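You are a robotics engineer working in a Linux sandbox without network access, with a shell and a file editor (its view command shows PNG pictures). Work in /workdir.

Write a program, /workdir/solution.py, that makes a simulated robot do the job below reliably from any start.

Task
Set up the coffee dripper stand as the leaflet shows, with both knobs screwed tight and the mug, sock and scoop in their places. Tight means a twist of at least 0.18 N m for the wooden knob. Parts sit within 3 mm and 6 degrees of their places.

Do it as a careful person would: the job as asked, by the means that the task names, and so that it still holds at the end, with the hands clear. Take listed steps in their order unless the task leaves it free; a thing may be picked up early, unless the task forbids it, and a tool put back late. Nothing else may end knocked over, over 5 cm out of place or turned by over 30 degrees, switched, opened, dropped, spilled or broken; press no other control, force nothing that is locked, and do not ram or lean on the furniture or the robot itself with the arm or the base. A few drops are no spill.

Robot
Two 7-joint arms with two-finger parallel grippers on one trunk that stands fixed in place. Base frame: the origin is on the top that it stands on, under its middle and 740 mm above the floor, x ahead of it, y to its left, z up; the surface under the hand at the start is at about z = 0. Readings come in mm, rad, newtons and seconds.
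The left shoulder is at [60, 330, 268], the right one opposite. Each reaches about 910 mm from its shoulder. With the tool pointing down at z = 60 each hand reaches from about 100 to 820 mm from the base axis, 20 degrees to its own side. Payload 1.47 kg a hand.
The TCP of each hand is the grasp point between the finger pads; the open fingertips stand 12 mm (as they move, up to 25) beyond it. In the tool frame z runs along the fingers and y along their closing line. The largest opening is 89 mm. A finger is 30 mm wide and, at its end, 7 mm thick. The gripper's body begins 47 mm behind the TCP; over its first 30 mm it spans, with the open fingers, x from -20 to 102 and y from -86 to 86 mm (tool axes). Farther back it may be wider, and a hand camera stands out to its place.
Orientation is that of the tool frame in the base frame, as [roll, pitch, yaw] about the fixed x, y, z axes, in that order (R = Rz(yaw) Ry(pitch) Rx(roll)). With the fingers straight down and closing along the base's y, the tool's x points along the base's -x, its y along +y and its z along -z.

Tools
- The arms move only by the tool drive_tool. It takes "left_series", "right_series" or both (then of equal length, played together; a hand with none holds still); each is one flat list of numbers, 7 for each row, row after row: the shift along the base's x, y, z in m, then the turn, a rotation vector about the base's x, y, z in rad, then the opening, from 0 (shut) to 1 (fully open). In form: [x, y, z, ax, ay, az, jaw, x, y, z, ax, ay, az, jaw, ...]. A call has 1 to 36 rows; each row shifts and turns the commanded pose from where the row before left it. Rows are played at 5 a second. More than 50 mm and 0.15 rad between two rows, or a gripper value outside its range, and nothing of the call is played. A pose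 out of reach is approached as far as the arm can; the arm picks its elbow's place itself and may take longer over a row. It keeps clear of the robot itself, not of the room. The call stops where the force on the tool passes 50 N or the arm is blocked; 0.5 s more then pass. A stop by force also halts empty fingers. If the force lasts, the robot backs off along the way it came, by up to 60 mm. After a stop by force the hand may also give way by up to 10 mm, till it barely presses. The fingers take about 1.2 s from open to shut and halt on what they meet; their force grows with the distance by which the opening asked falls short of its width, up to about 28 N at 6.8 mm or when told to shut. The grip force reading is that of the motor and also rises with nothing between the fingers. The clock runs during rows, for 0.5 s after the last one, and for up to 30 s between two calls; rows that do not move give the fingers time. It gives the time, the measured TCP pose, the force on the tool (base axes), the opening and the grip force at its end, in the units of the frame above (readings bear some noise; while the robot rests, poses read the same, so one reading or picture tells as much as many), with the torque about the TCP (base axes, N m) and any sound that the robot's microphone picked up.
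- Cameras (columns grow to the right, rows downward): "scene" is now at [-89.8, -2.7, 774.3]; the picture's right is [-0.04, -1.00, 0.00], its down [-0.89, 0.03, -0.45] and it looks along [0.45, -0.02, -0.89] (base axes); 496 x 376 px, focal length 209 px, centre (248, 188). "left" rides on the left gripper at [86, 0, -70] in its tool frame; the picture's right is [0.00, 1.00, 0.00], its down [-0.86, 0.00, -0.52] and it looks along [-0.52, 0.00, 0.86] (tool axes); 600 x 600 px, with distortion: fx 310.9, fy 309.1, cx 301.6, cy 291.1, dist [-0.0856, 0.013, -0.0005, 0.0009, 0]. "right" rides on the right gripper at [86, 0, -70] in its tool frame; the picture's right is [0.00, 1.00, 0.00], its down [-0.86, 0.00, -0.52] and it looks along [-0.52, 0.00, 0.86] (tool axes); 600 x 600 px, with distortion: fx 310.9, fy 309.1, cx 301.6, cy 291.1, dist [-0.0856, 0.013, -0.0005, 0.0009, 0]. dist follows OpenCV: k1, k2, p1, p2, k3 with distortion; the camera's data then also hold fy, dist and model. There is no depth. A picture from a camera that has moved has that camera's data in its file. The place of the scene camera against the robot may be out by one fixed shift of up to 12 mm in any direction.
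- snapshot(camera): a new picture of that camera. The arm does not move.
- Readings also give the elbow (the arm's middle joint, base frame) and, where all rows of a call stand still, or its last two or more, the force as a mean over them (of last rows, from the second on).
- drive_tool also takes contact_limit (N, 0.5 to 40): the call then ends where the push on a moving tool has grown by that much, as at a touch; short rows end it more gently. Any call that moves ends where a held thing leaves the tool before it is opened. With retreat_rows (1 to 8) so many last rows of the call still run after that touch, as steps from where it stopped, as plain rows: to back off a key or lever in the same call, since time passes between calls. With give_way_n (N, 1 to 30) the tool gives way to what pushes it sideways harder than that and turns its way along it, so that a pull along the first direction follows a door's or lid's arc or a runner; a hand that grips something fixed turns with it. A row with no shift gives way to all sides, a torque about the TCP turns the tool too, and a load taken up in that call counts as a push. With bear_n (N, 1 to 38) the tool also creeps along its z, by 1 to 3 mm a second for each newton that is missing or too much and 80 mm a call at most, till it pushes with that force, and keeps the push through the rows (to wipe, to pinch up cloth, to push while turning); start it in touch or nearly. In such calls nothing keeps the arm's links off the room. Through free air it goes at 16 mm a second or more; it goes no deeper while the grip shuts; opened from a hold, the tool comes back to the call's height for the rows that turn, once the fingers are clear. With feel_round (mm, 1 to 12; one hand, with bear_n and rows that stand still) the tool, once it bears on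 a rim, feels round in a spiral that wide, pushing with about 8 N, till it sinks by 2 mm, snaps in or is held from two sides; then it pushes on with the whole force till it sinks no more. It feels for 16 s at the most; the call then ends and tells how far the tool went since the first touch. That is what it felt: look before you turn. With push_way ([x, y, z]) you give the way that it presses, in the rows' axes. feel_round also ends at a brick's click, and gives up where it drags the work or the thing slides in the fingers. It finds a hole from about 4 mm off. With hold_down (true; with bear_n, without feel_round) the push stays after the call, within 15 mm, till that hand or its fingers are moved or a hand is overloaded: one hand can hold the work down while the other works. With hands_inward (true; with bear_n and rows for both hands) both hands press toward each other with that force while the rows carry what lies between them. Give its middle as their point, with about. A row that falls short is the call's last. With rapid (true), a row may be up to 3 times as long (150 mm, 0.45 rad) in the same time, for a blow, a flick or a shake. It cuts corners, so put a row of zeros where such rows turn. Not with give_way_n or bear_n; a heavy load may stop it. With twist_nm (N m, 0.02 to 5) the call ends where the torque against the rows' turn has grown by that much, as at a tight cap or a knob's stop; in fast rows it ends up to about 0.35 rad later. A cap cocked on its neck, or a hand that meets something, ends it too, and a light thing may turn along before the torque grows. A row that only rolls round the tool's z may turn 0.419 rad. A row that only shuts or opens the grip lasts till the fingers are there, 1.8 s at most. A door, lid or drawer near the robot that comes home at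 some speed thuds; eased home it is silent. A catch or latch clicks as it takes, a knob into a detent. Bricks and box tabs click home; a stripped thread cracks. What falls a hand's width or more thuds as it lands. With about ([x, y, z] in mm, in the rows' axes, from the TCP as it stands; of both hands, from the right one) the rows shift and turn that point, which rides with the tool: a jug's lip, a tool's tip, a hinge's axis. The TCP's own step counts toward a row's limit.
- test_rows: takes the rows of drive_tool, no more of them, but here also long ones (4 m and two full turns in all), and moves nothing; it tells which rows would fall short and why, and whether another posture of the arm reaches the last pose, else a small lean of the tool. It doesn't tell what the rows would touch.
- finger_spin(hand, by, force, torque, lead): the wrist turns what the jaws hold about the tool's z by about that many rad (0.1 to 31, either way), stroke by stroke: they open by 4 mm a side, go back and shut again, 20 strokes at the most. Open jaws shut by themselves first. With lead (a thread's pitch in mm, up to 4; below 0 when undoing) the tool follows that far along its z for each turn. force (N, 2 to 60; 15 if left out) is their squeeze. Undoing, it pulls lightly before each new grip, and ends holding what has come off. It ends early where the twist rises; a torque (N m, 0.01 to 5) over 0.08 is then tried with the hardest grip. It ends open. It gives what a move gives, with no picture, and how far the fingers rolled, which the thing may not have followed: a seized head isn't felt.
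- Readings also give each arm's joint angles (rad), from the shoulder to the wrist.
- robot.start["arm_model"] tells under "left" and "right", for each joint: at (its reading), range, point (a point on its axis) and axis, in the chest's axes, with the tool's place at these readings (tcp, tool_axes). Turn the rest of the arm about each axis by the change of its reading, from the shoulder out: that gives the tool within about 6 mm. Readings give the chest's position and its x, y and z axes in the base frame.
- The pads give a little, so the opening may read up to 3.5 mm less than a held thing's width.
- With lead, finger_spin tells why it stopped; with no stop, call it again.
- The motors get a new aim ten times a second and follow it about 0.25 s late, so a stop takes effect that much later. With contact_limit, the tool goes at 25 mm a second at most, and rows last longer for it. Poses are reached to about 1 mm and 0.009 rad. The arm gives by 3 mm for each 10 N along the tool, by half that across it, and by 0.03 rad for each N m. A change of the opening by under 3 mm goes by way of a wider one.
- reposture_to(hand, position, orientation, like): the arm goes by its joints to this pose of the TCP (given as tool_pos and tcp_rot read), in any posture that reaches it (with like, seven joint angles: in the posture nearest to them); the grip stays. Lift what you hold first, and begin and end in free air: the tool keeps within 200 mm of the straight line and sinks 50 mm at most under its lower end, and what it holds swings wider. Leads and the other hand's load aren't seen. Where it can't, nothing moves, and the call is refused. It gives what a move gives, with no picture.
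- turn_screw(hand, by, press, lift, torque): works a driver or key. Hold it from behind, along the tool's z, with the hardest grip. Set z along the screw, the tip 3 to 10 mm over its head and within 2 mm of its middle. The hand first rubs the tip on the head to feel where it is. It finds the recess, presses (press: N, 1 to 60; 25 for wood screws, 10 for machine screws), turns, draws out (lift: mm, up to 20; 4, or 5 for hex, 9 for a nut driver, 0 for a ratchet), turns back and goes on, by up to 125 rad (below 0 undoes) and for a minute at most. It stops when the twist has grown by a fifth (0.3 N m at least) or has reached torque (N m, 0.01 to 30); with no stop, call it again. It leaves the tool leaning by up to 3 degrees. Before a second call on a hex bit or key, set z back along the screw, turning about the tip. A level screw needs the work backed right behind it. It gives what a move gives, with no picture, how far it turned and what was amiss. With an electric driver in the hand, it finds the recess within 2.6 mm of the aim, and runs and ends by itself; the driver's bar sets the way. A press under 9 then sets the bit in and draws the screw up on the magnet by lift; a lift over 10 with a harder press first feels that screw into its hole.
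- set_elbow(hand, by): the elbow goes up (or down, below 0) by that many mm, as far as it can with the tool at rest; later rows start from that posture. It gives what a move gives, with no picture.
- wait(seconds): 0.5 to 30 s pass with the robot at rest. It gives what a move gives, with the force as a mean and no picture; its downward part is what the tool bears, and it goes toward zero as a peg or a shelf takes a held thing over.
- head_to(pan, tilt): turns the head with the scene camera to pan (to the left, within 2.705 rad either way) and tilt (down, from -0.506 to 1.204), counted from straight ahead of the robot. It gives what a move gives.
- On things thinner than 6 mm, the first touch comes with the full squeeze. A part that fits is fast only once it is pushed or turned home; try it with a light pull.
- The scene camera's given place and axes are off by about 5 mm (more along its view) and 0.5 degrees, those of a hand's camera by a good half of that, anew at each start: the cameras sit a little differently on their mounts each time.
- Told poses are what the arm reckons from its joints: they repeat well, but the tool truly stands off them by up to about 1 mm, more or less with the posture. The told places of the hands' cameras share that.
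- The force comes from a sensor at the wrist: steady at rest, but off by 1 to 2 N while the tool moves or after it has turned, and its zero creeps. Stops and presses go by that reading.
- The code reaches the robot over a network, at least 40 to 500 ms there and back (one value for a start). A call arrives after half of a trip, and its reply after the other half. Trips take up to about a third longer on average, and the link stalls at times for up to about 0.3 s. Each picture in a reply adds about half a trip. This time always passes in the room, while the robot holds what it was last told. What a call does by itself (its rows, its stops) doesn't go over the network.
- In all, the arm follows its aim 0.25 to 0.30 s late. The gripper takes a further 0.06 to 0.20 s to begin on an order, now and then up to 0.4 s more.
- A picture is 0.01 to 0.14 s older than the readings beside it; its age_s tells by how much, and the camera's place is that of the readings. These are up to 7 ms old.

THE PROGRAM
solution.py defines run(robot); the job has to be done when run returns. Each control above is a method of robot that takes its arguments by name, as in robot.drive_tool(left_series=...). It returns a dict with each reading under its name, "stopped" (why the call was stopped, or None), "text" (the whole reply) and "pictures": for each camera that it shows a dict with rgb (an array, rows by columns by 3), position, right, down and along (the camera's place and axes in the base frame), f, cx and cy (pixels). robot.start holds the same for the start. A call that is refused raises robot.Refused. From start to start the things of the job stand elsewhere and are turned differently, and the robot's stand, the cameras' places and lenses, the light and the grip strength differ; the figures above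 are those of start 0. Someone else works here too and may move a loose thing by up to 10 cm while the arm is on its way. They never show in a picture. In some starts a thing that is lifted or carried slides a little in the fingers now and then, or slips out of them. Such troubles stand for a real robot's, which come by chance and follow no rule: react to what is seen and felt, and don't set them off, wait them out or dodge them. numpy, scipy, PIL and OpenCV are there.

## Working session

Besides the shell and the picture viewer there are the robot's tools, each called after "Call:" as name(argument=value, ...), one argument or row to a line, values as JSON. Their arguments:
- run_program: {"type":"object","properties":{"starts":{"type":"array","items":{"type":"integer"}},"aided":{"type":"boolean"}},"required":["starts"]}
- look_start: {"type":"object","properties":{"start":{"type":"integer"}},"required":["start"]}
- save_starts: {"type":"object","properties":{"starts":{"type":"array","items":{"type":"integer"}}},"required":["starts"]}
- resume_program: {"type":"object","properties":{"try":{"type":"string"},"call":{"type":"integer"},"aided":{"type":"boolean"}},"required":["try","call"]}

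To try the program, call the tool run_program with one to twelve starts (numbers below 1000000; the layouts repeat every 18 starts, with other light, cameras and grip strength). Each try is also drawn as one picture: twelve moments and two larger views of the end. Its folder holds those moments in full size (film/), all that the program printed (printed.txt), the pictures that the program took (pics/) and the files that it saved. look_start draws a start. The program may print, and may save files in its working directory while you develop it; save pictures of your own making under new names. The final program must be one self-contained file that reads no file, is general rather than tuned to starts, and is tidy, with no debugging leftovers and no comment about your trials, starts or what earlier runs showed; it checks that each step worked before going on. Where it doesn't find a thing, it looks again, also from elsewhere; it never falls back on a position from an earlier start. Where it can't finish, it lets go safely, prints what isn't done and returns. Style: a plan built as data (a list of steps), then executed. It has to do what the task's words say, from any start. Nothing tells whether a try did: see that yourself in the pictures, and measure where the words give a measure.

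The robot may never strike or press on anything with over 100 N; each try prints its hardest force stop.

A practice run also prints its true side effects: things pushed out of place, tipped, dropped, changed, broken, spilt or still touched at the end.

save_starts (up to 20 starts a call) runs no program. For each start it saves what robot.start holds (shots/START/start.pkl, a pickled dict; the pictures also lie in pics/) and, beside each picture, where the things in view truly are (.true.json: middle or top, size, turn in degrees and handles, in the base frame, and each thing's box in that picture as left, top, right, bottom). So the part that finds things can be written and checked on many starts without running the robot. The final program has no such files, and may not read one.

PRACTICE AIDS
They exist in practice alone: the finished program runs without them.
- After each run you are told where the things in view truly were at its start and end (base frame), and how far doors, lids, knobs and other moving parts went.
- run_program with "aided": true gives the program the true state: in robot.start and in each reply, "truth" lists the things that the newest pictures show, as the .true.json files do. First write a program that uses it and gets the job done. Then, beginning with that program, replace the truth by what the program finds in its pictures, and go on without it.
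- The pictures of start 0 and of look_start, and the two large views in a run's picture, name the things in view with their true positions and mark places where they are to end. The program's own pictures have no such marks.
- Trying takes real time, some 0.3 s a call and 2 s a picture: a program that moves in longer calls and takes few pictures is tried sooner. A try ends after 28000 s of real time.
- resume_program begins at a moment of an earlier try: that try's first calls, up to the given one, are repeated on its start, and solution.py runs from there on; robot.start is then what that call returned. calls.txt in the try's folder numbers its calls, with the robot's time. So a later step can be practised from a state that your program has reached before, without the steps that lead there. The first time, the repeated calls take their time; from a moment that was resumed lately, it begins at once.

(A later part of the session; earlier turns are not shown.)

Call:
run_program(
  starts=[1014,1015,1016,1017,1018,1019,1020,1021,1022,1024],
)

```text
start 1014: the program ran to its end; ended at 1135 s after 549 calls; force stops 0; side effects: none; picture: runs/038_start1014/film.png
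truly, at the start (base frame, mm): dripper base middle [334.0, 93.0, 11.0], turned 41.0 degrees; dripper post middle [288.0, -93.0, 10.0], turned 36.0 degrees; dripper post middle [203.0, -112.0, 10.0], turned 47.0 degrees; dripper top middle [600.0, 346.0, 7.0], turned -139.0 degrees; enamel mug middle [200.0, -222.0, 33.0], turned -142.0 degrees; cotton coffee sock middle [71.0, 97.0, 15.0], turned -123.0 degrees; coffee scoop middle [752.0, 321.0, 9.0], turned -132.0 degrees; wooden knob middle [281.0, 210.0, 13.0], turned -2.0 degrees; wooden knob middle [537.0, 72.0, 13.0], turned -14.0 degrees; scoop block middle [679.0, 283.0, 13.0], turned 45.0 degrees; leaflet middle [330.0, 557.0, 133.0], turned 36.0 degrees
truly, at the end (base frame, mm): dripper base middle [336.0, 93.0, 11.0], turned 42.0 degrees; dripper post middle [282.0, 52.0, 118.0], turned -50.0 degrees; dripper post middle [383.0, 142.0, 118.0], turned 129.0 degrees; dripper top middle [332.0, 97.0, 214.0], turned 42.0 degrees; enamel mug middle [335.0, 86.0, 51.0], turned -76.0 degrees; cotton coffee sock middle [351.0, 76.0, 189.0], turned 42.0 degrees; coffee scoop middle [415.0, 106.0, 62.0], turned 42.0 degrees; wooden knob middle [282.0, 52.0, 233.0], turned 53.0 degrees; wooden knob middle [383.0, 142.0, 234.0], turned 20.0 degrees; leaflet middle [330.0, 557.0, 133.0], turned 36.0 degrees
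truly, parts that move: inner terrace door slides from 0 (shut) to 2200 (open) mm: 1150 at the start, 1150 to 1150 on the way, 1150 at the end; middle terrace door slides from 0 (shut) to 1120 (open) mm: 0 at the start, 0 to 0 on the way, 0 at the end
sock into the top: the left arm cannot get there with the sock
scoop into its hole: the scoop has shifted in the fingers
The dripper stand is set up.

start 1015: the program ran to its end; ended at 1164 s after 581 calls; force stops 0; side effects: none; picture: runs/038_start1015/film.png
truly, at the start (base frame, mm): dripper base middle [216.0, 179.0, 11.0], turned 150.0 degrees; dripper post middle [225.0, -48.0, 10.0], turned 47.0 degrees; dripper post middle [189.0, -91.0, 10.0], turned 48.0 degrees; dripper top middle [473.0, 236.0, 7.0], turned -46.0 degrees; enamel mug middle [418.0, 26.0, 33.0], turned -89.0 degrees; cotton coffee sock middle [122.0, -154.0, 60.0], turned 41.0 degrees; coffee scoop middle [576.0, 296.0, 9.0], turned 65.0 degrees; wooden knob middle [406.0, 163.0, 13.0], turned -165.0 degrees; wooden knob middle [622.0, 198.0, 13.0], turned -31.0 degrees; leaflet middle [391.0, 498.0, 133.0], turned 56.0 degrees; clay beaker middle [102.0, -132.0, 46.0], turned 49.0 degrees; scoop block middle [679.0, 283.0, 13.0], turned 45.0 degrees
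truly, at the end (base frame, mm): dripper base middle [218.0, 179.0, 11.0], turned 23.0 degrees; dripper post middle [153.0, 157.0, 118.0], turned 20.0 degrees; dripper post middle [278.0, 210.0, 118.0], turned 21.0 degrees; dripper top middle [215.0, 184.0, 214.0], turned -157.0 degrees; enamel mug middle [215.0, 172.0, 51.0], turned -94.0 degrees; cotton coffee sock middle [227.0, 157.0, 189.0], turned 23.0 degrees; coffee scoop middle [297.0, 167.0, 62.0], turned 22.0 degrees; wooden knob middle [153.0, 157.0, 233.0], turned -127.0 degrees; wooden knob middle [278.0, 210.0, 234.0], turned 145.0 degrees; leaflet middle [391.0, 498.0, 133.0], turned 56.0 degrees
truly, parts that move: inner terrace door slides from 0 (shut) to 2200 (open) mm: 1150 at the start, 1150 to 1150 on the way, 1150 at the end; middle terrace door slides from 0 (shut) to 1120 (open) mm: 0 at the start, 0 to 0 on the way, 0 at the end
The dripper stand is set up.

start 1016: the program ran to its end; ended at 1242 s after 543 calls; force stops 0; side effects: none; picture: runs/038_start1016/film.png
truly, at the start (base frame, mm): dripper base middle [268.0, 51.0, 11.0], turned 117.0 degrees; dripper post middle [205.0, -87.0, 10.0], turned 54.0 degrees; dripper post middle [139.0, -118.0, 10.0], turned 49.0 degrees; dripper top middle [410.0, 343.0, 7.0], turned 137.0 degrees; enamel mug middle [108.0, -205.0, 33.0], turned 159.0 degrees; cotton coffee sock middle [-37.0, -139.0, 60.0], turned 73.0 degrees; coffee scoop middle [520.0, 403.0, 9.0], turned 13.0 degrees; wooden knob middle [502.0, 195.0, 13.0], turned 53.0 degrees; wooden knob middle [440.0, 167.0, 13.0], turned -81.0 degrees; scoop block middle [608.0, 283.0, 13.0], turned 45.0 degrees; leaflet middle [292.0, 571.0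, 133.0], turned 43.0 degrees
truly, at the end (base frame, mm): dripper base middle [260.0, 54.0, 11.0], turned 113.0 degrees; dripper post middle [282.0, -10.0, 118.0], turned 111.0 degrees; dripper post middle [229.0, 114.0, 118.0], turned 111.0 degrees; dripper top middle [255.0, 52.0, 214.0], turned 113.0 degrees; enamel mug middle [268.0, 51.0, 51.0], turned -6.0 degrees; cotton coffee sock middle [282.0, 63.0, 189.0], turned 113.0 degrees; coffee scoop middle [273.0, 133.0, 62.0], turned 113.0 degrees; wooden knob middle [230.0, 114.0, 234.0], turned 167.0 degrees; wooden knob middle [282.0, -10.0, 233.0], turned 13.0 degrees; leaflet middle [292.0, 571.0, 133.0], turned 43.0 degrees
The dripper stand is set up.

start 1017: the program ran to its end; ended at 1181 s after 637 calls; force stops 0; side effects: none; picture: runs/038_start1017/film.png
truly, at the start (base frame, mm): dripper base middle [376.0, 59.0, 11.0], turned -160.0 degrees; dripper post middle [199.0, 8.0, 10.0], turned 44.0 degrees; dripper post middle [151.0, -41.0, 10.0], turned 38.0 degrees; dripper top middle [459.0, 276.0, 7.0], turned 147.0 degrees; enamel mug middle [335.0, -204.0, 33.0], turned 51.0 degrees; cotton coffee sock middle [80.0, -129.0, 60.0], turned -1.0 degrees; coffee scoop middle [746.0, 316.0, 8.0], turned -3.0 degrees; wooden knob middle [574.0, 396.0, 13.0], turned 25.0 degrees; wooden knob middle [551.0, 43.0, 13.0], turned 53.0 degrees; scoop block middle [698.0, 251.0, 13.0], turned 40.0 degrees; clay beaker middle [80.0, -100.0, 46.0], turned 7.0 degrees; leaflet middle [354.0, 568.0, 133.0], turned 34.0 degrees
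truly, at the end (base frame, mm): dripper base middle [376.0, 59.0, 11.0], turned -160.0 degrees; dripper post middle [442.0, 77.0, 118.0], turned 17.0 degrees; dripper post middle [314.0, 32.0, 118.0], turned 17.0 degrees; dripper top middle [377.0, 55.0, 214.0], turned -160.0 degrees; enamel mug middle [379.0, 66.0, 51.0], turned 79.0 degrees; cotton coffee sock middle [367.0, 82.0, 189.0], turned -160.0 degrees; coffee scoop middle [298.0, 76.0, 62.0], turned -158.0 degrees; wooden knob middle [314.0, 32.0, 233.0], turned -148.0 degrees; wooden knob middle [442.0, 77.0, 233.0], turned -122.0 degrees; leaflet middle [354.0, 568.0, 133.0], turned 34.0 degrees
The dripper stand is set up.

start 1018: the program ran to its end; ended at 1130 s after 579 calls; force stops 0; side effects: none; picture: runs/038_start1018/film.png
truly, at the start (base frame, mm): dripper base middle [384.0, -11.0, 11.0], turned -14.0 degrees; dripper post middle [196.0, -19.0, 10.0], turned 49.0 degrees; dripper post middle [212.0, -143.0, 10.0], turned 44.0 degrees; dripper top middle [514.0, 297.0, 7.0], turned -136.0 degrees; enamel mug middle [217.0, -238.0, 33.0], turned -56.0 degrees; cotton coffee sock middle [-40.0, -162.0, 15.0], turned -132.0 degrees; coffee scoop middle [587.0, 166.0, 9.0], turned 91.0 degrees; wooden knob middle [520.0, 59.0, 13.0], turned 106.0 degrees; wooden knob middle [796.0, 253.0, 13.0], turned -40.0 degrees
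truly, at the end (base frame, mm): dripper base middle [384.0, -12.0, 11.0], turned -14.0 degrees; dripper post middle [451.0, -23.0, 118.0], turned 163.0 degrees; dripper post middle [319.0, 10.0, 118.0], turned -16.0 degrees; dripper top middle [385.0, -7.0, 214.0], turned -13.0 degrees; enamel mug middle [378.0, -16.0, 51.0], turned -133.0 degrees; cotton coffee sock middle [378.0, -35.0, 189.0], turned -14.0 degrees; coffee scoop middle [439.0, -70.0, 62.0], turned -14.0 degrees; wooden knob middle [450.0, -23.0, 233.0], turned 85.0 degrees; wooden knob middle [319.0, 10.0, 233.0], turned 168.0 degrees
mug into the recess: the mug is not where it was
The dripper stand is set up.

start 1019: the program ran to its end; ended at 1194 s after 592 calls; force stops 0; side effects: none; picture: runs/038_start1019/film.png
truly, at the start (base frame, mm): dripper base middle [462.0, 27.0, 11.0], turned 56.0 degrees; dripper post middle [336.0, -92.0, 10.0], turned 46.0 degrees; dripper post middle [252.0, -141.0, 10.0], turned 45.0 degrees; dripper top middle [477.0, 299.0, 7.0], turned 37.0 degrees; enamel mug middle [208.0, -233.0, 33.0], turned 10.0 degrees; cotton coffee sock middle [266.0, 125.0, 15.0], turned -138.0 degrees; coffee scoop middle [568.0, 213.0, 9.0], turned 106.0 degrees; wooden knob middle [709.0, 144.0, 13.0], turned 50.0 degrees; wooden knob middle [634.0, 123.0, 13.0], turned -21.0 degrees; scoop block middle [679.0, 283.0, 13.0], turned 45.0 degrees; clay beaker middle [64.0, -106.0, 46.0], turned 45.0 degrees; leaflet middle [366.0, 549.0, 133.0], turned 56.0 degrees
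truly, at the end (base frame, mm): dripper base middle [464.0, 29.0, 11.0], turned 55.0 degrees; dripper post middle [499.0, 87.0, 118.0], turned 142.0 degrees; dripper post middle [421.0, -23.0, 118.0], turned -38.0 degrees; dripper top middle [460.0, 32.0, 214.0], turned -124.0 degrees; enamel mug middle [466.0, 22.0, 51.0], turned -63.0 degrees; cotton coffee sock middle [481.0, 15.0, 189.0], turned 55.0 degrees; coffee scoop middle [539.0, 60.0, 62.0], turned 56.0 degrees; wooden knob middle [498.0, 86.0, 234.0], turned 139.0 degrees; wooden knob middle [421.0, -23.0, 233.0], turned 19.0 degrees; leaflet middle [366.0, 549.0, 133.0], turned 56.0 degrees
left post into its socket: the post A is not where it was
top over the studs: there is no free way for the arm
The dripper stand is set up.

start 1020: the program ran to its end; ended at 1328 s after 565 calls; force stops 0; side effects: none; picture: runs/038_start1020/film.png
truly, at the start (base frame, mm): dripper base middle [176.0, 154.0, 11.0], turned 57.0 degrees; dripper post middle [254.0, -18.0, 10.0], turned 94.0 degrees; dripper post middle [186.0, -66.0, 10.0], turned 89.0 degrees; dripper top middle [169.0, 434.0, 7.0], turned -180.0 degrees; enamel mug middle [390.0, -164.0, 33.0], turned 5.0 degrees; cotton coffee sock middle [152.0, -175.0, 60.0], turned 97.0 degrees; coffee scoop middle [370.0, 240.0, 9.0], turned 77.0 degrees; wooden knob middle [330.0, 316.0, 13.0], turned 10.0 degrees; wooden knob middle [406.0, 471.0, 13.0], turned -100.0 degrees; scoop block middle [330.0, 530.0, 13.0], turned 90.0 degrees
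truly, at the end (base frame, mm): dripper base middle [175.0, 155.0, 11.0], turned 57.0 degrees; dripper post middle [134.0, 100.0, 118.0], turned 54.0 degrees; dripper post middle [207.0, 214.0, 118.0], turned 55.0 degrees; dripper top middle [170.0, 157.0, 214.0], turned 58.0 degrees; enamel mug middle [176.0, 149.0, 51.0], turned -62.0 degrees; cotton coffee sock middle [195.0, 142.0, 189.0], turned 58.0 degrees; coffee scoop middle [248.0, 188.0, 62.0], turned 57.0 degrees; wooden knob middle [207.0, 214.0, 233.0], turned 95.0 degrees; wooden knob middle [134.0, 100.0, 233.0], turned -66.0 degrees; scoop block middle [330.0, 530.0, 13.0], turned 90.0 degrees
right knob screwed tight: the knob B is not where it was
right knob screwed tight: the left arm cannot get there with the knob B
right knob screwed tight: the knob B slipped out of the fingers
The dripper stand is set up.

start 1021: the program ran to its end; ended at 1267 s after 538 calls; force stops 0; side effects: none; picture: runs/038_start1021/film.png
truly, at the start (base frame, mm): dripper base middle [351.0, 65.0, 11.0], turned -46.0 degrees; dripper post middle [212.0, 4.0, 10.0], turned 42.0 degrees; dripper post middle [232.0, -129.0, 10.0], turned 65.0 degrees; dripper top middle [565.0, 247.0, 7.0], turned -39.0 degrees; enamel mug middle [168.0, -241.0, 33.0], turned -65.0 degrees; cotton coffee sock middle [75.0, -116.0, 60.0], turned 46.0 degrees; coffee scoop middle [416.0, 283.0, 9.0], turned -135.0 degrees; wooden knob middle [715.0, 166.0, 13.0], turned 43.0 degrees; wooden knob middle [783.0, 330.0, 13.0], turned -71.0 degrees; leaflet middle [386.0, 549.0, 133.0], turned 45.0 degrees; scoop block middle [679.0, 283.0, 13.0], turned 45.0 degrees
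truly, at the end (base frame, mm): dripper base middle [351.0, 65.0, 11.0], turned -46.0 degrees; dripper post middle [401.0, 19.0, 118.0], turned 131.0 degrees; dripper post middle [308.0, 117.0, 118.0], turned 131.0 degrees; dripper top middle [354.0, 69.0, 214.0], turned 134.0 degrees; enamel mug middle [345.0, 65.0, 51.0], turned -163.0 degrees; cotton coffee sock middle [333.0, 48.0, 189.0], turned -46.0 degrees; coffee scoop middle [366.0, -14.0, 62.0], turned -45.0 degrees; wooden knob middle [308.0, 117.0, 233.0], turned -18.0 degrees; wooden knob middle [401.0, 19.0, 233.0], turned -67.0 degrees; leaflet middle [386.0, 549.0, 133.0], turned 45.0 degrees
The dripper stand is set up.

start 1022: the program ran to its end; ended at 1362 s after 636 calls; force stops 0; side effects: none; picture: runs/038_start1022/film.png
truly, at the start (base frame, mm): dripper base middle [186.0, 206.0, 11.0], turned 119.0 degrees; dripper post middle [292.0, 62.0, 10.0], turned 132.0 degrees; dripper post middle [287.0, -32.0, 10.0], turned 140.0 degrees; dripper top middle [-112.0, 349.0, 7.0], turned -32.0 degrees; enamel mug middle [527.0, -57.0, 33.0], turned 155.0 degrees; cotton coffee sock middle [246.0, -205.0, 60.0], turned 124.0 degrees; coffee scoop middle [3.0, 526.0, 9.0], turned -100.0 degrees; wooden knob middle [-74.0, 208.0, 13.0], turned -40.0 degrees; wooden knob middle [-5.0, 209.0, 13.0], turned 52.0 degrees; clay beaker middle [222.0, -221.0, 46.0], turned 132.0 degrees
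truly, at the end (base frame, mm): dripper base middle [243.0, 201.0, 11.0], turned 120.0 degrees; dripper post middle [205.0, 257.0, 118.0], turned 117.0 degrees; dripper post middle [272.0, 139.0, 118.0], turned 117.0 degrees; dripper top middle [238.0, 198.0, 214.0], turned 120.0 degrees; enamel mug middle [250.0, 199.0, 51.0], turned 2.0 degrees; cotton coffee sock middle [263.0, 213.0, 189.0], turned 120.0 degrees; coffee scoop middle [246.0, 281.0, 62.0], turned 119.0 degrees; wooden knob middle [272.0, 139.0, 233.0], turned 62.0 degrees; wooden knob middle [205.0, 257.0, 233.0], turned 8.0 degrees; clay beaker middle [222.0, -221.0, 46.0], turned 132.0 degrees
truly, parts that move: inner terrace door slides from 0 (shut) to 2200 (open) mm: 1150 at the start, 1150 to 1150 on the way, 1150 at the end; middle terrace door slides from 0 (shut) to 1120 (open) mm: 0 at the start, 0 to 0 on the way, 0 at the end
top over the studs: the top has shifted in the fingers
top over the studs: the top has shifted in the fingers
left knob screwed tight: the right arm cannot get there with the knob A
The dripper stand is set up.

start 1024: the program ran to its end; ended at 1088 s after 522 calls; force stops 0; side effects: none; picture: runs/038_start1024/film.png
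truly, at the start (base frame, mm): dripper base middle [250.0, 139.0, 11.0], turned -11.0 degrees; dripper post middle [231.0, -47.0, 10.0], turned 41.0 degrees; dripper post middle [157.0, -64.0, 10.0], turned 49.0 degrees; dripper top middle [524.0, 274.0, 7.0], turned 131.0 degrees; enamel mug middle [197.0, -310.0, 33.0], turned 133.0 degrees; cotton coffee sock middle [130.0, -178.0, 60.0], turned 17.0 degrees; coffee scoop middle [607.0, 226.0, 9.0], turned 15.0 degrees; wooden knob middle [388.0, 22.0, 13.0], turned -7.0 degrees; wooden knob middle [613.0, 123.0, 13.0], turned 48.0 degrees; clay beaker middle [122.0, -150.0, 46.0], turned 25.0 degrees; leaflet middle [369.0, 519.0, 133.0], turned 41.0 degrees
truly, at the end (base frame, mm): dripper base middle [252.0, 138.0, 11.0], turned -10.0 degrees; dripper post middle [186.0, 155.0, 118.0], turned 77.0 degrees; dripper post middle [320.0, 132.0, 118.0], turned -12.0 degrees; dripper top middle [254.0, 144.0, 214.0], turned -10.0 degrees; enamel mug middle [246.0, 134.0, 51.0], turned -128.0 degrees; cotton coffee sock middle [248.0, 116.0, 189.0], turned -10.0 degrees; coffee scoop middle [313.0, 85.0, 62.0], turned -10.0 degrees; wooden knob middle [186.0, 155.0, 233.0], turned -35.0 degrees; wooden knob middle [320.0, 132.0, 233.0], turned 28.0 degrees; leaflet middle [369.0, 519.0, 133.0], turned 41.0 degrees
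The dripper stand is set up.
```

```bash
cd /workdir; cp solution.py /tmp/solution_038.py; cp -r src /tmp/src_038; ls runs/038_start1014 runs/038_start1014/film | head -40; grep -n -i "twist" runs/038_start1014/calls.txt | tail -8 | cut -c1-330
```

```text
runs/038_start1014:
calls.txt
film
film.png
pics
printed.txt
solution.py

runs/038_start1014/film:
00_0s.png
01_21s.png
02_87s.png
03_131s.png
04_191s.png
05_268s.png
06_373s.png
07_516s.png
08_716s.png
09_842s.png
10_988s.png
11_1135s.png
```

View /workdir/runs/038_start1020/film.png

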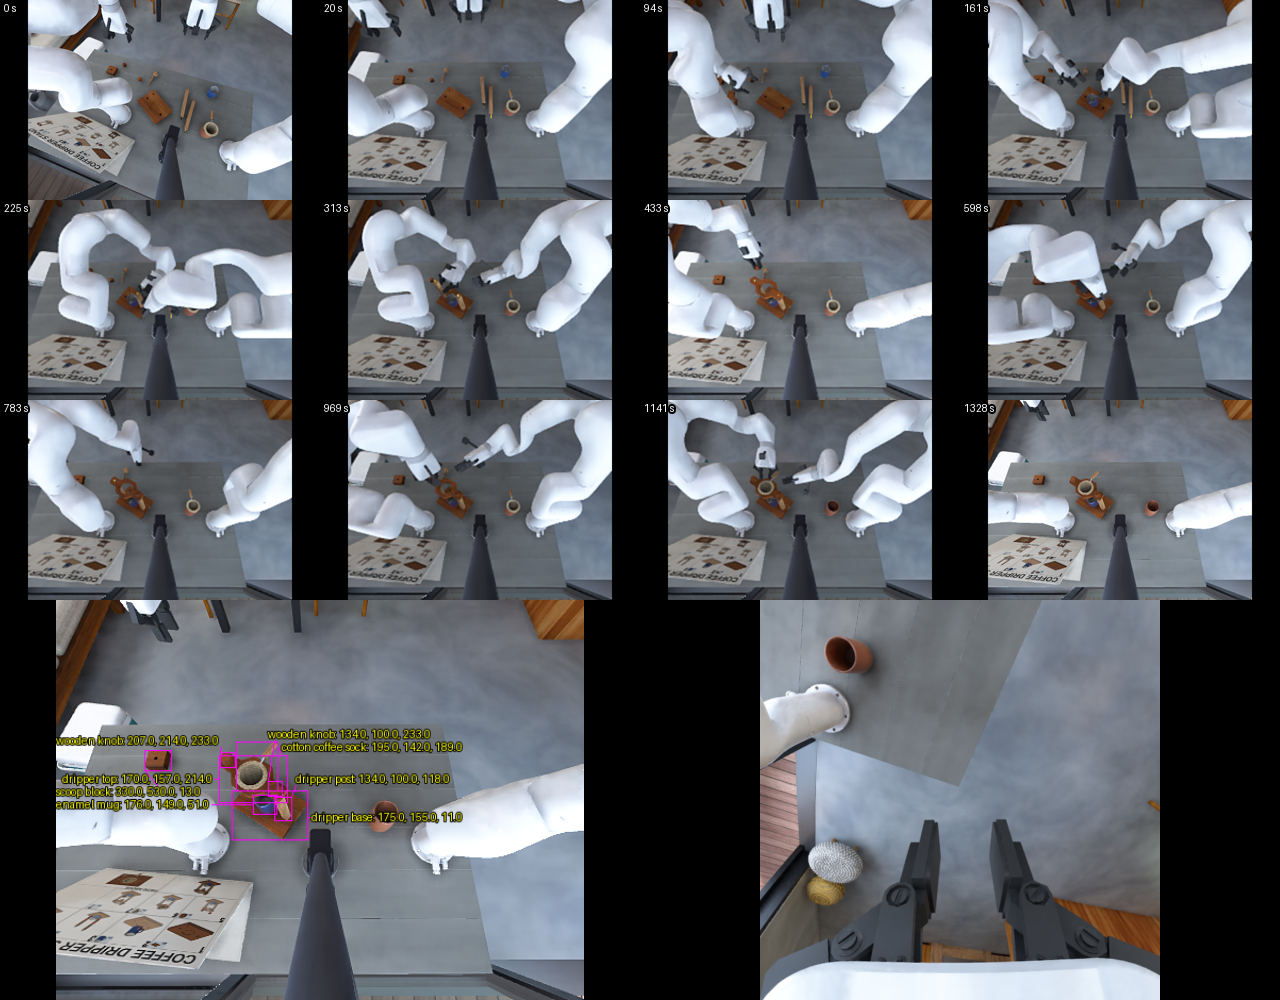

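```bash
cd /workdir; cat runs/038_start1020/printed.txt | head; sed -n 1,3p runs/038_start1020/calls.txt | cut -c1-300; awk '{print $4}' runs/038_start1020/calls.txt | sort | uniq -c | sort -rn | head; grep -n -i "stop\|torque\|twist" runs/038_start1020/calls.txt | head -20 | cut -c1-250
python3 - <<'E'
import numpy as np
ends={
1014:dict(base=(336,93,11,42),posts=[(282,52,118),(383,142,118)],top=(332,97,214,42),mug=(335,86,51,-76),sock=(351,76,189,42),scoop=(415,106,62,42),knobs=[(282,52,233),(383,142,234)]),
1015:dict(base=(218,179,11,23),posts=[(153,157,118),(278,210,118)],top=(215,184,214,-157),mug=(215,172,51,-94),sock=(227,157,189,23),scoop=(297,167,62,22),knobs=[(153,157,233),(278,210,234)]),
1016:dict(base=(260,54,11,113),posts=[(282,-10,118),(229,114,118)],top=(255,52,214,113),mug=(268,51,51,-6),sock=(282,63,189,113),scoop=(273,133,62,113),knobs=[(230,114,234),(282,-10,233)]),
1017:dict(base=(376,59,11,-160),posts=[(442,77,118),(314,32,118)],top=(377,55,214,-160),mug=(379,66,51,79),sock=(367,82,189,-160),scoop=(298,76,62,-158),knobs=[(314,32,233),(442,77,233)]),
1018:dict(base=(384,-12,11,-14),posts=[(451,-23,118),(319,10,118)],top=(385,-7,214,-13),mug=(378,-16,51,-133),sock=(378,-35,189,-14),scoop=(439,-70,62,-14),knobs=[(450,-23,233),(319,10,233)]),
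1019:dict(base=(464,29,11,55),posts=[(499,87,118),(421,-23,118)],top=(460,32,214,-124),mug=(466,22,51,-63),sock=(481,15,189,55),scoop=(539,60,62,56),knobs=[(498,86,234),(421,-23,233)]),
1020:dict(base=(175,155,11,57),posts=[(134,100,118),(207,214,118)],top=(170,157,214,58),mug=(176,149,51,-62),sock=(195,142,189,58),scoop=(248,188,62,57),knobs=[(207,214,233),(134,100,233)]),
1021:dict(base=(351,65,11,-46),posts=[(401,19,118),(308,117,118)],top=(354,69,214,134),mug=(345,65,51,-163),sock=(333,48,189,-46),scoop=(366,-14,62,-45),knobs=[(308,117,233),(401,19,233)]),
1022:dict(base=(243,201,11,120),posts=[(205,257,118),(272,139,118)],top=(238,198,214,120),mug=(250,199,51,2),sock=(263,213,189,120),scoop=(246,281,62,119),knobs=[(272,139,233),(205,257,233)]),
1024:dict(base=(252,138,11,-10),posts=[(186,155,118),(320,132,118)],top=(254,144,214,-10),mug=(246,134,51,-128),sock=(248,116,189,-10),scoop=(313,85,62,-10),knobs=[(186,155,233),(320,132,233)]),
}
w=lambda a:(a+180)%360-180
for s,e in ends.items():
    b=e['base']; a=np.radians(b[3]); R=np.array([[np.cos(a),np.sin(a)],[-np.sin(a),np.cos(a)]])
    L=lambda p:tuple(np.round(R@(np.array(p[:2])-b[:2]),1))
    f=lambda p:'(%.1f %.1f)'%L(p)
    print(s,'posts',*[f(p) for p in sorted(e['posts'],key=L)],'top',f(e['top']),(e['top'][3]-b[3]+90)%180-90,'mug',f(e['mug']),w(e['mug'][3]-b[3]),'sock',f(e['sock']),w(e['sock'][3]-b[3]),'scoop',f(e['scoop']),w(e['scoop'][3]-b[3]))
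E
```

```text
right knob screwed tight: the knob B is not where it was
right knob screwed tight: the left arm cannot get there with the knob B
right knob screwed tight: the knob B slipped out of the fingers
The dripper stand is set up.
1 2.2 s head_to
2 2.5 s snapshot
3 4.8 s head_to
    276 drive_tool
    149 reposture_to
    129 snapshot
      5 head_to
      2 wait
1014 posts (-67.6 5.7) (67.7 5.0) top (-0.3 5.6) 0 mug (-5.4 -4.5) -118 sock (-0.2 -22.7) 0 scoop (67.4 -43.2) 0
1015 posts (-68.4 5.1) (67.3 5.1) top (-0.8 5.8) 0 mug (-5.5 -5.3) -117 sock (-0.3 -23.8) 0 scoop (68.0 -41.9) -1
1016 posts (-67.5 4.8) (67.3 5.1) top (0.1 5.4) 0 mug (-5.9 -6.2) -119 sock (-0.3 -23.8) 0 scoop (67.6 -42.8) 0
1017 posts (-68.2 5.7) (67.5 4.2) top (0.4 4.1) 0 mug (-5.2 -5.6) -121 sock (0.6 -24.7) 0 scoop (67.5 -42.7) 2
1018 posts (-68.4 5.6) (67.7 5.5) top (-0.2 5.1) 1 mug (-4.9 -5.3) -119 sock (-0.3 -23.8) 0 scoop (67.4 -43.0) 0
1019 posts (-67.3 5.4) (67.6 4.6) top (0.2 5.0) 1 mug (-4.6 -5.7) -118 sock (-1.7 -22.0) 0 scoop (68.4 -43.7) 1
1020 posts (-68.5 4.4) (66.9 5.3) top (-1.0 5.3) 1 mug (-4.5 -4.1) -119 sock (-0.0 -23.9) 1 scoop (67.4 -43.2) 0
1021 posts (-67.3 5.2) (67.8 4.0) top (-0.8 4.9) 0 mug (-4.2 -4.3) -117 sock (-0.3 -24.8) 0 scoop (67.2 -44.1) 1
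1022 posts (-68.2 5.9) (67.5 4.9) top (-0.1 5.8) 0 mug (-5.2 -5.1) -118 sock (0.4 -23.3) 0 scoop (67.8 -42.6) -1
1024 posts (-67.9 5.3) (68.0 5.9) top (0.9 6.3) 0 mug (-5.2 -5.0) -118 sock (-0.1 -22.4) 0 scoop (69.3 -41.6) 0
```

```bash
cd /workdir; python3 - <<'E'
import glob,cv2,numpy as np
tiles=[]
for s in [1014,1015,1016,1017,1018,1019,1020,1021,1022,1024]:
    fs=sorted([f for f in glob.glob(f'runs/038_start{s}/pics/*.png') if 'scene' not in f],key=lambda f:int(f.split('/')[-1].split('_')[0]))
    f=fs[-2]
    im=cv2.imread(f); im=cv2.resize(im[40:500,70:530],(380,380),interpolation=cv2.INTER_AREA)
    cv2.putText(im,f'{s} {f.split("/")[-1]}',(4,16),0,0.55,(0,255,255),2); tiles.append(im)
cv2.imwrite('pics/ends038.png',np.vstack([np.hstack(tiles[:5]),np.hstack(tiles[5:])]))
E
```

```text
(no output)
```

View /workdir/pics/ends038.png

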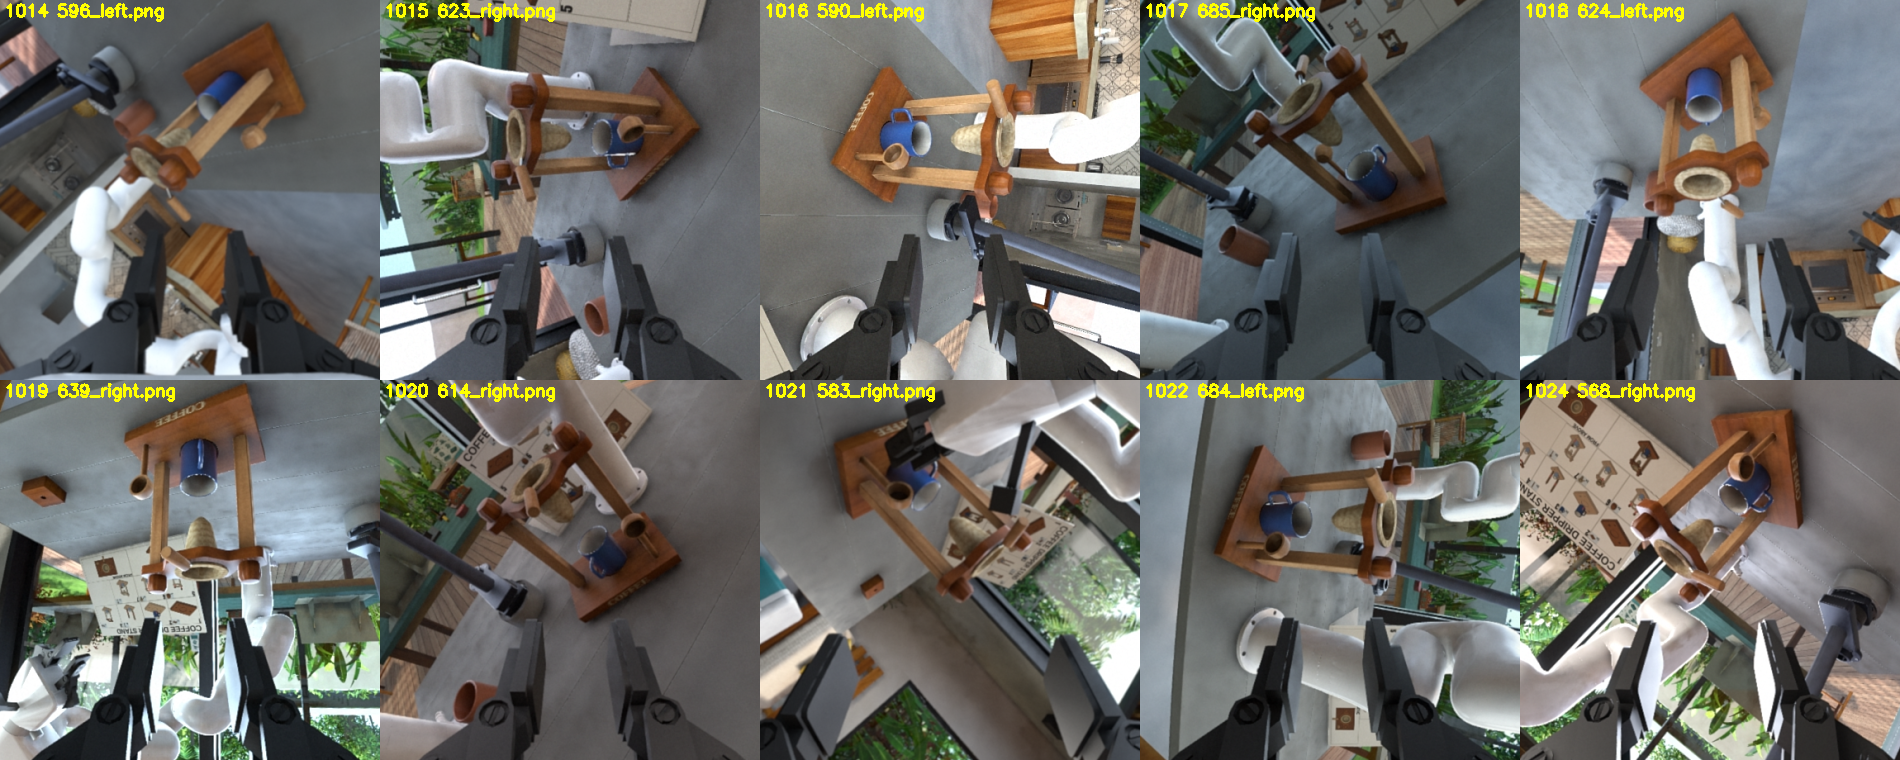

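```bash
cd /workdir; grep -n -i "open(\|print(\|debug\|trial\|truth\|imwrite\|pickle\|TODO\|start [0-9]\|earlier run\|#" solution.py | cut -c1-170; python3 - <<'E'
import ast,re,collections
src=open('solution.py').read(); tree=ast.parse(src)
names=collections.Counter(re.findall(r'[A-Za-z_][A-Za-z_0-9]*',src))
defs=[]
for n in ast.walk(tree):
    if isinstance(n,(ast.FunctionDef,ast.ClassDef)): defs.append(n.name)
for n in tree.body:
    if isinstance(n,ast.Assign):
        for t in n.targets:
            defs+= [x.id for x in ast.walk(t) if isinstance(x,ast.Name)]
    if isinstance(n,(ast.Import,ast.ImportFrom)): defs+=[(a.asname or a.name) for a in n.names]
print('unused:',[d for d in defs if names[d]<2 and not d.startswith('__')])
print('longest',max(map(len,src.splitlines())))
E
sed -n 1,40p solution.py; tail -25 solution.py
```

```text
37:# ------------------------------------------------------------------------------------------------------- geometry
143:# --------------------------------------------------------------------------------------------------------- shapes
223:# ---------------------------------------------------------------------------------------------------- the robot
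236:# Balls (x, y, z, radius) that cover the right arm, link by link: (joint that carries them, its origin, balls).
254:# The robot itself keeps this far from the columns that carry its arms.
398:# ----------------------------------------------------------------------------------------------------- the things
642:# ------------------------------------------------------------------------------------- what is where, and room to move
928:# ------------------------------------------------------------------------------------------------- moving the robot
1166:# ------------------------------------------------------------------------------------------------------- pictures
1170:# For each tone that tells a colour: where the colour begins, is full, starts to fade and ends.
1299:# -------------------------------------------------------------------------------------------------- finding things
1481:# ------------------------------------------------------------------------------------------- measuring by the edges
1668:# ---------------------------------------------------------------------------------------------------------- looking
1977:# ------------------------------------------------------------------------------------- choosing how to carry a thing
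2204:# ---------------------------------------------------------------------------------------------------------- the job
2536:                print(f"{title}: {trouble}")
2794:                print(f"{step.title}: {trouble}")
2819:        print(f"Giving up: {trouble}")
2823:    print("Not done: " + "; ".join(undone) if undone else "The dripper stand is set up.")
unused: ['run']
longest 128
"""Sets up the coffee dripper stand as its leaflet shows.

Lengths are in mm, angles in rad unless a name or a helper says degrees. A pose is a 4 x 4 matrix in the base frame.
"""
import itertools
from contextlib import contextmanager, suppress
from dataclasses import dataclass, replace

import cv2
import numpy as np
from scipy import ndimage
from scipy.spatial import ConvexHull
from scipy.spatial.distance import cdist
from scipy.spatial.transform import Rotation

X, Y, Z = np.eye(3)
inverse = np.linalg.inv
norm = np.linalg.norm


class Trouble(Exception):
    """An action did not work out; the step it belongs to may try again."""


class Refusal(Trouble):
    """The robot did not accept a call, and nothing moved."""


class Blocked(Trouble):
    """No free way was found for an arm."""


class Lost(Trouble):
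    """There is no point in going on: a thing cannot be found, or a step has failed too often."""


# ------------------------------------------------------------------------------------------------------- geometry

def unit(v):
    return v / np.maximum(norm(v, axis=-1, keepdims=True), 1e-9)
        self.world.booked = {hand: [] for hand in HANDS}
        self.empty_hands()
        base = self.world["base"]
        for hand in HANDS if base.pose is not None else ():
            with suppress(Trouble):
                self.body.park(hand, lambda joints: -min(norm(tool_pose(hand, joints)[:2, 3] - base.centre[:2]), 350) / 100)


def run(robot):
    worker = Worker(robot)
    try:
        worker.get_bearings()
        worker.make_room()
        for _ in range(3):
            for _, steps in itertools.groupby(PLAN, key=lambda step: step.stage):
                for step in worker.easiest_order(list(steps)):
                    worker.carry_out(step)
            if worker.review(PLAN):
                break
    except Trouble as trouble:
        print(f"Giving up: {trouble}")
    finally:
        worker.stand_back()
    undone = [step.title for step in PLAN if step not in worker.done]
    print("Not done: " + "; ".join(undone) if undone else "The dripper stand is set up.")
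```

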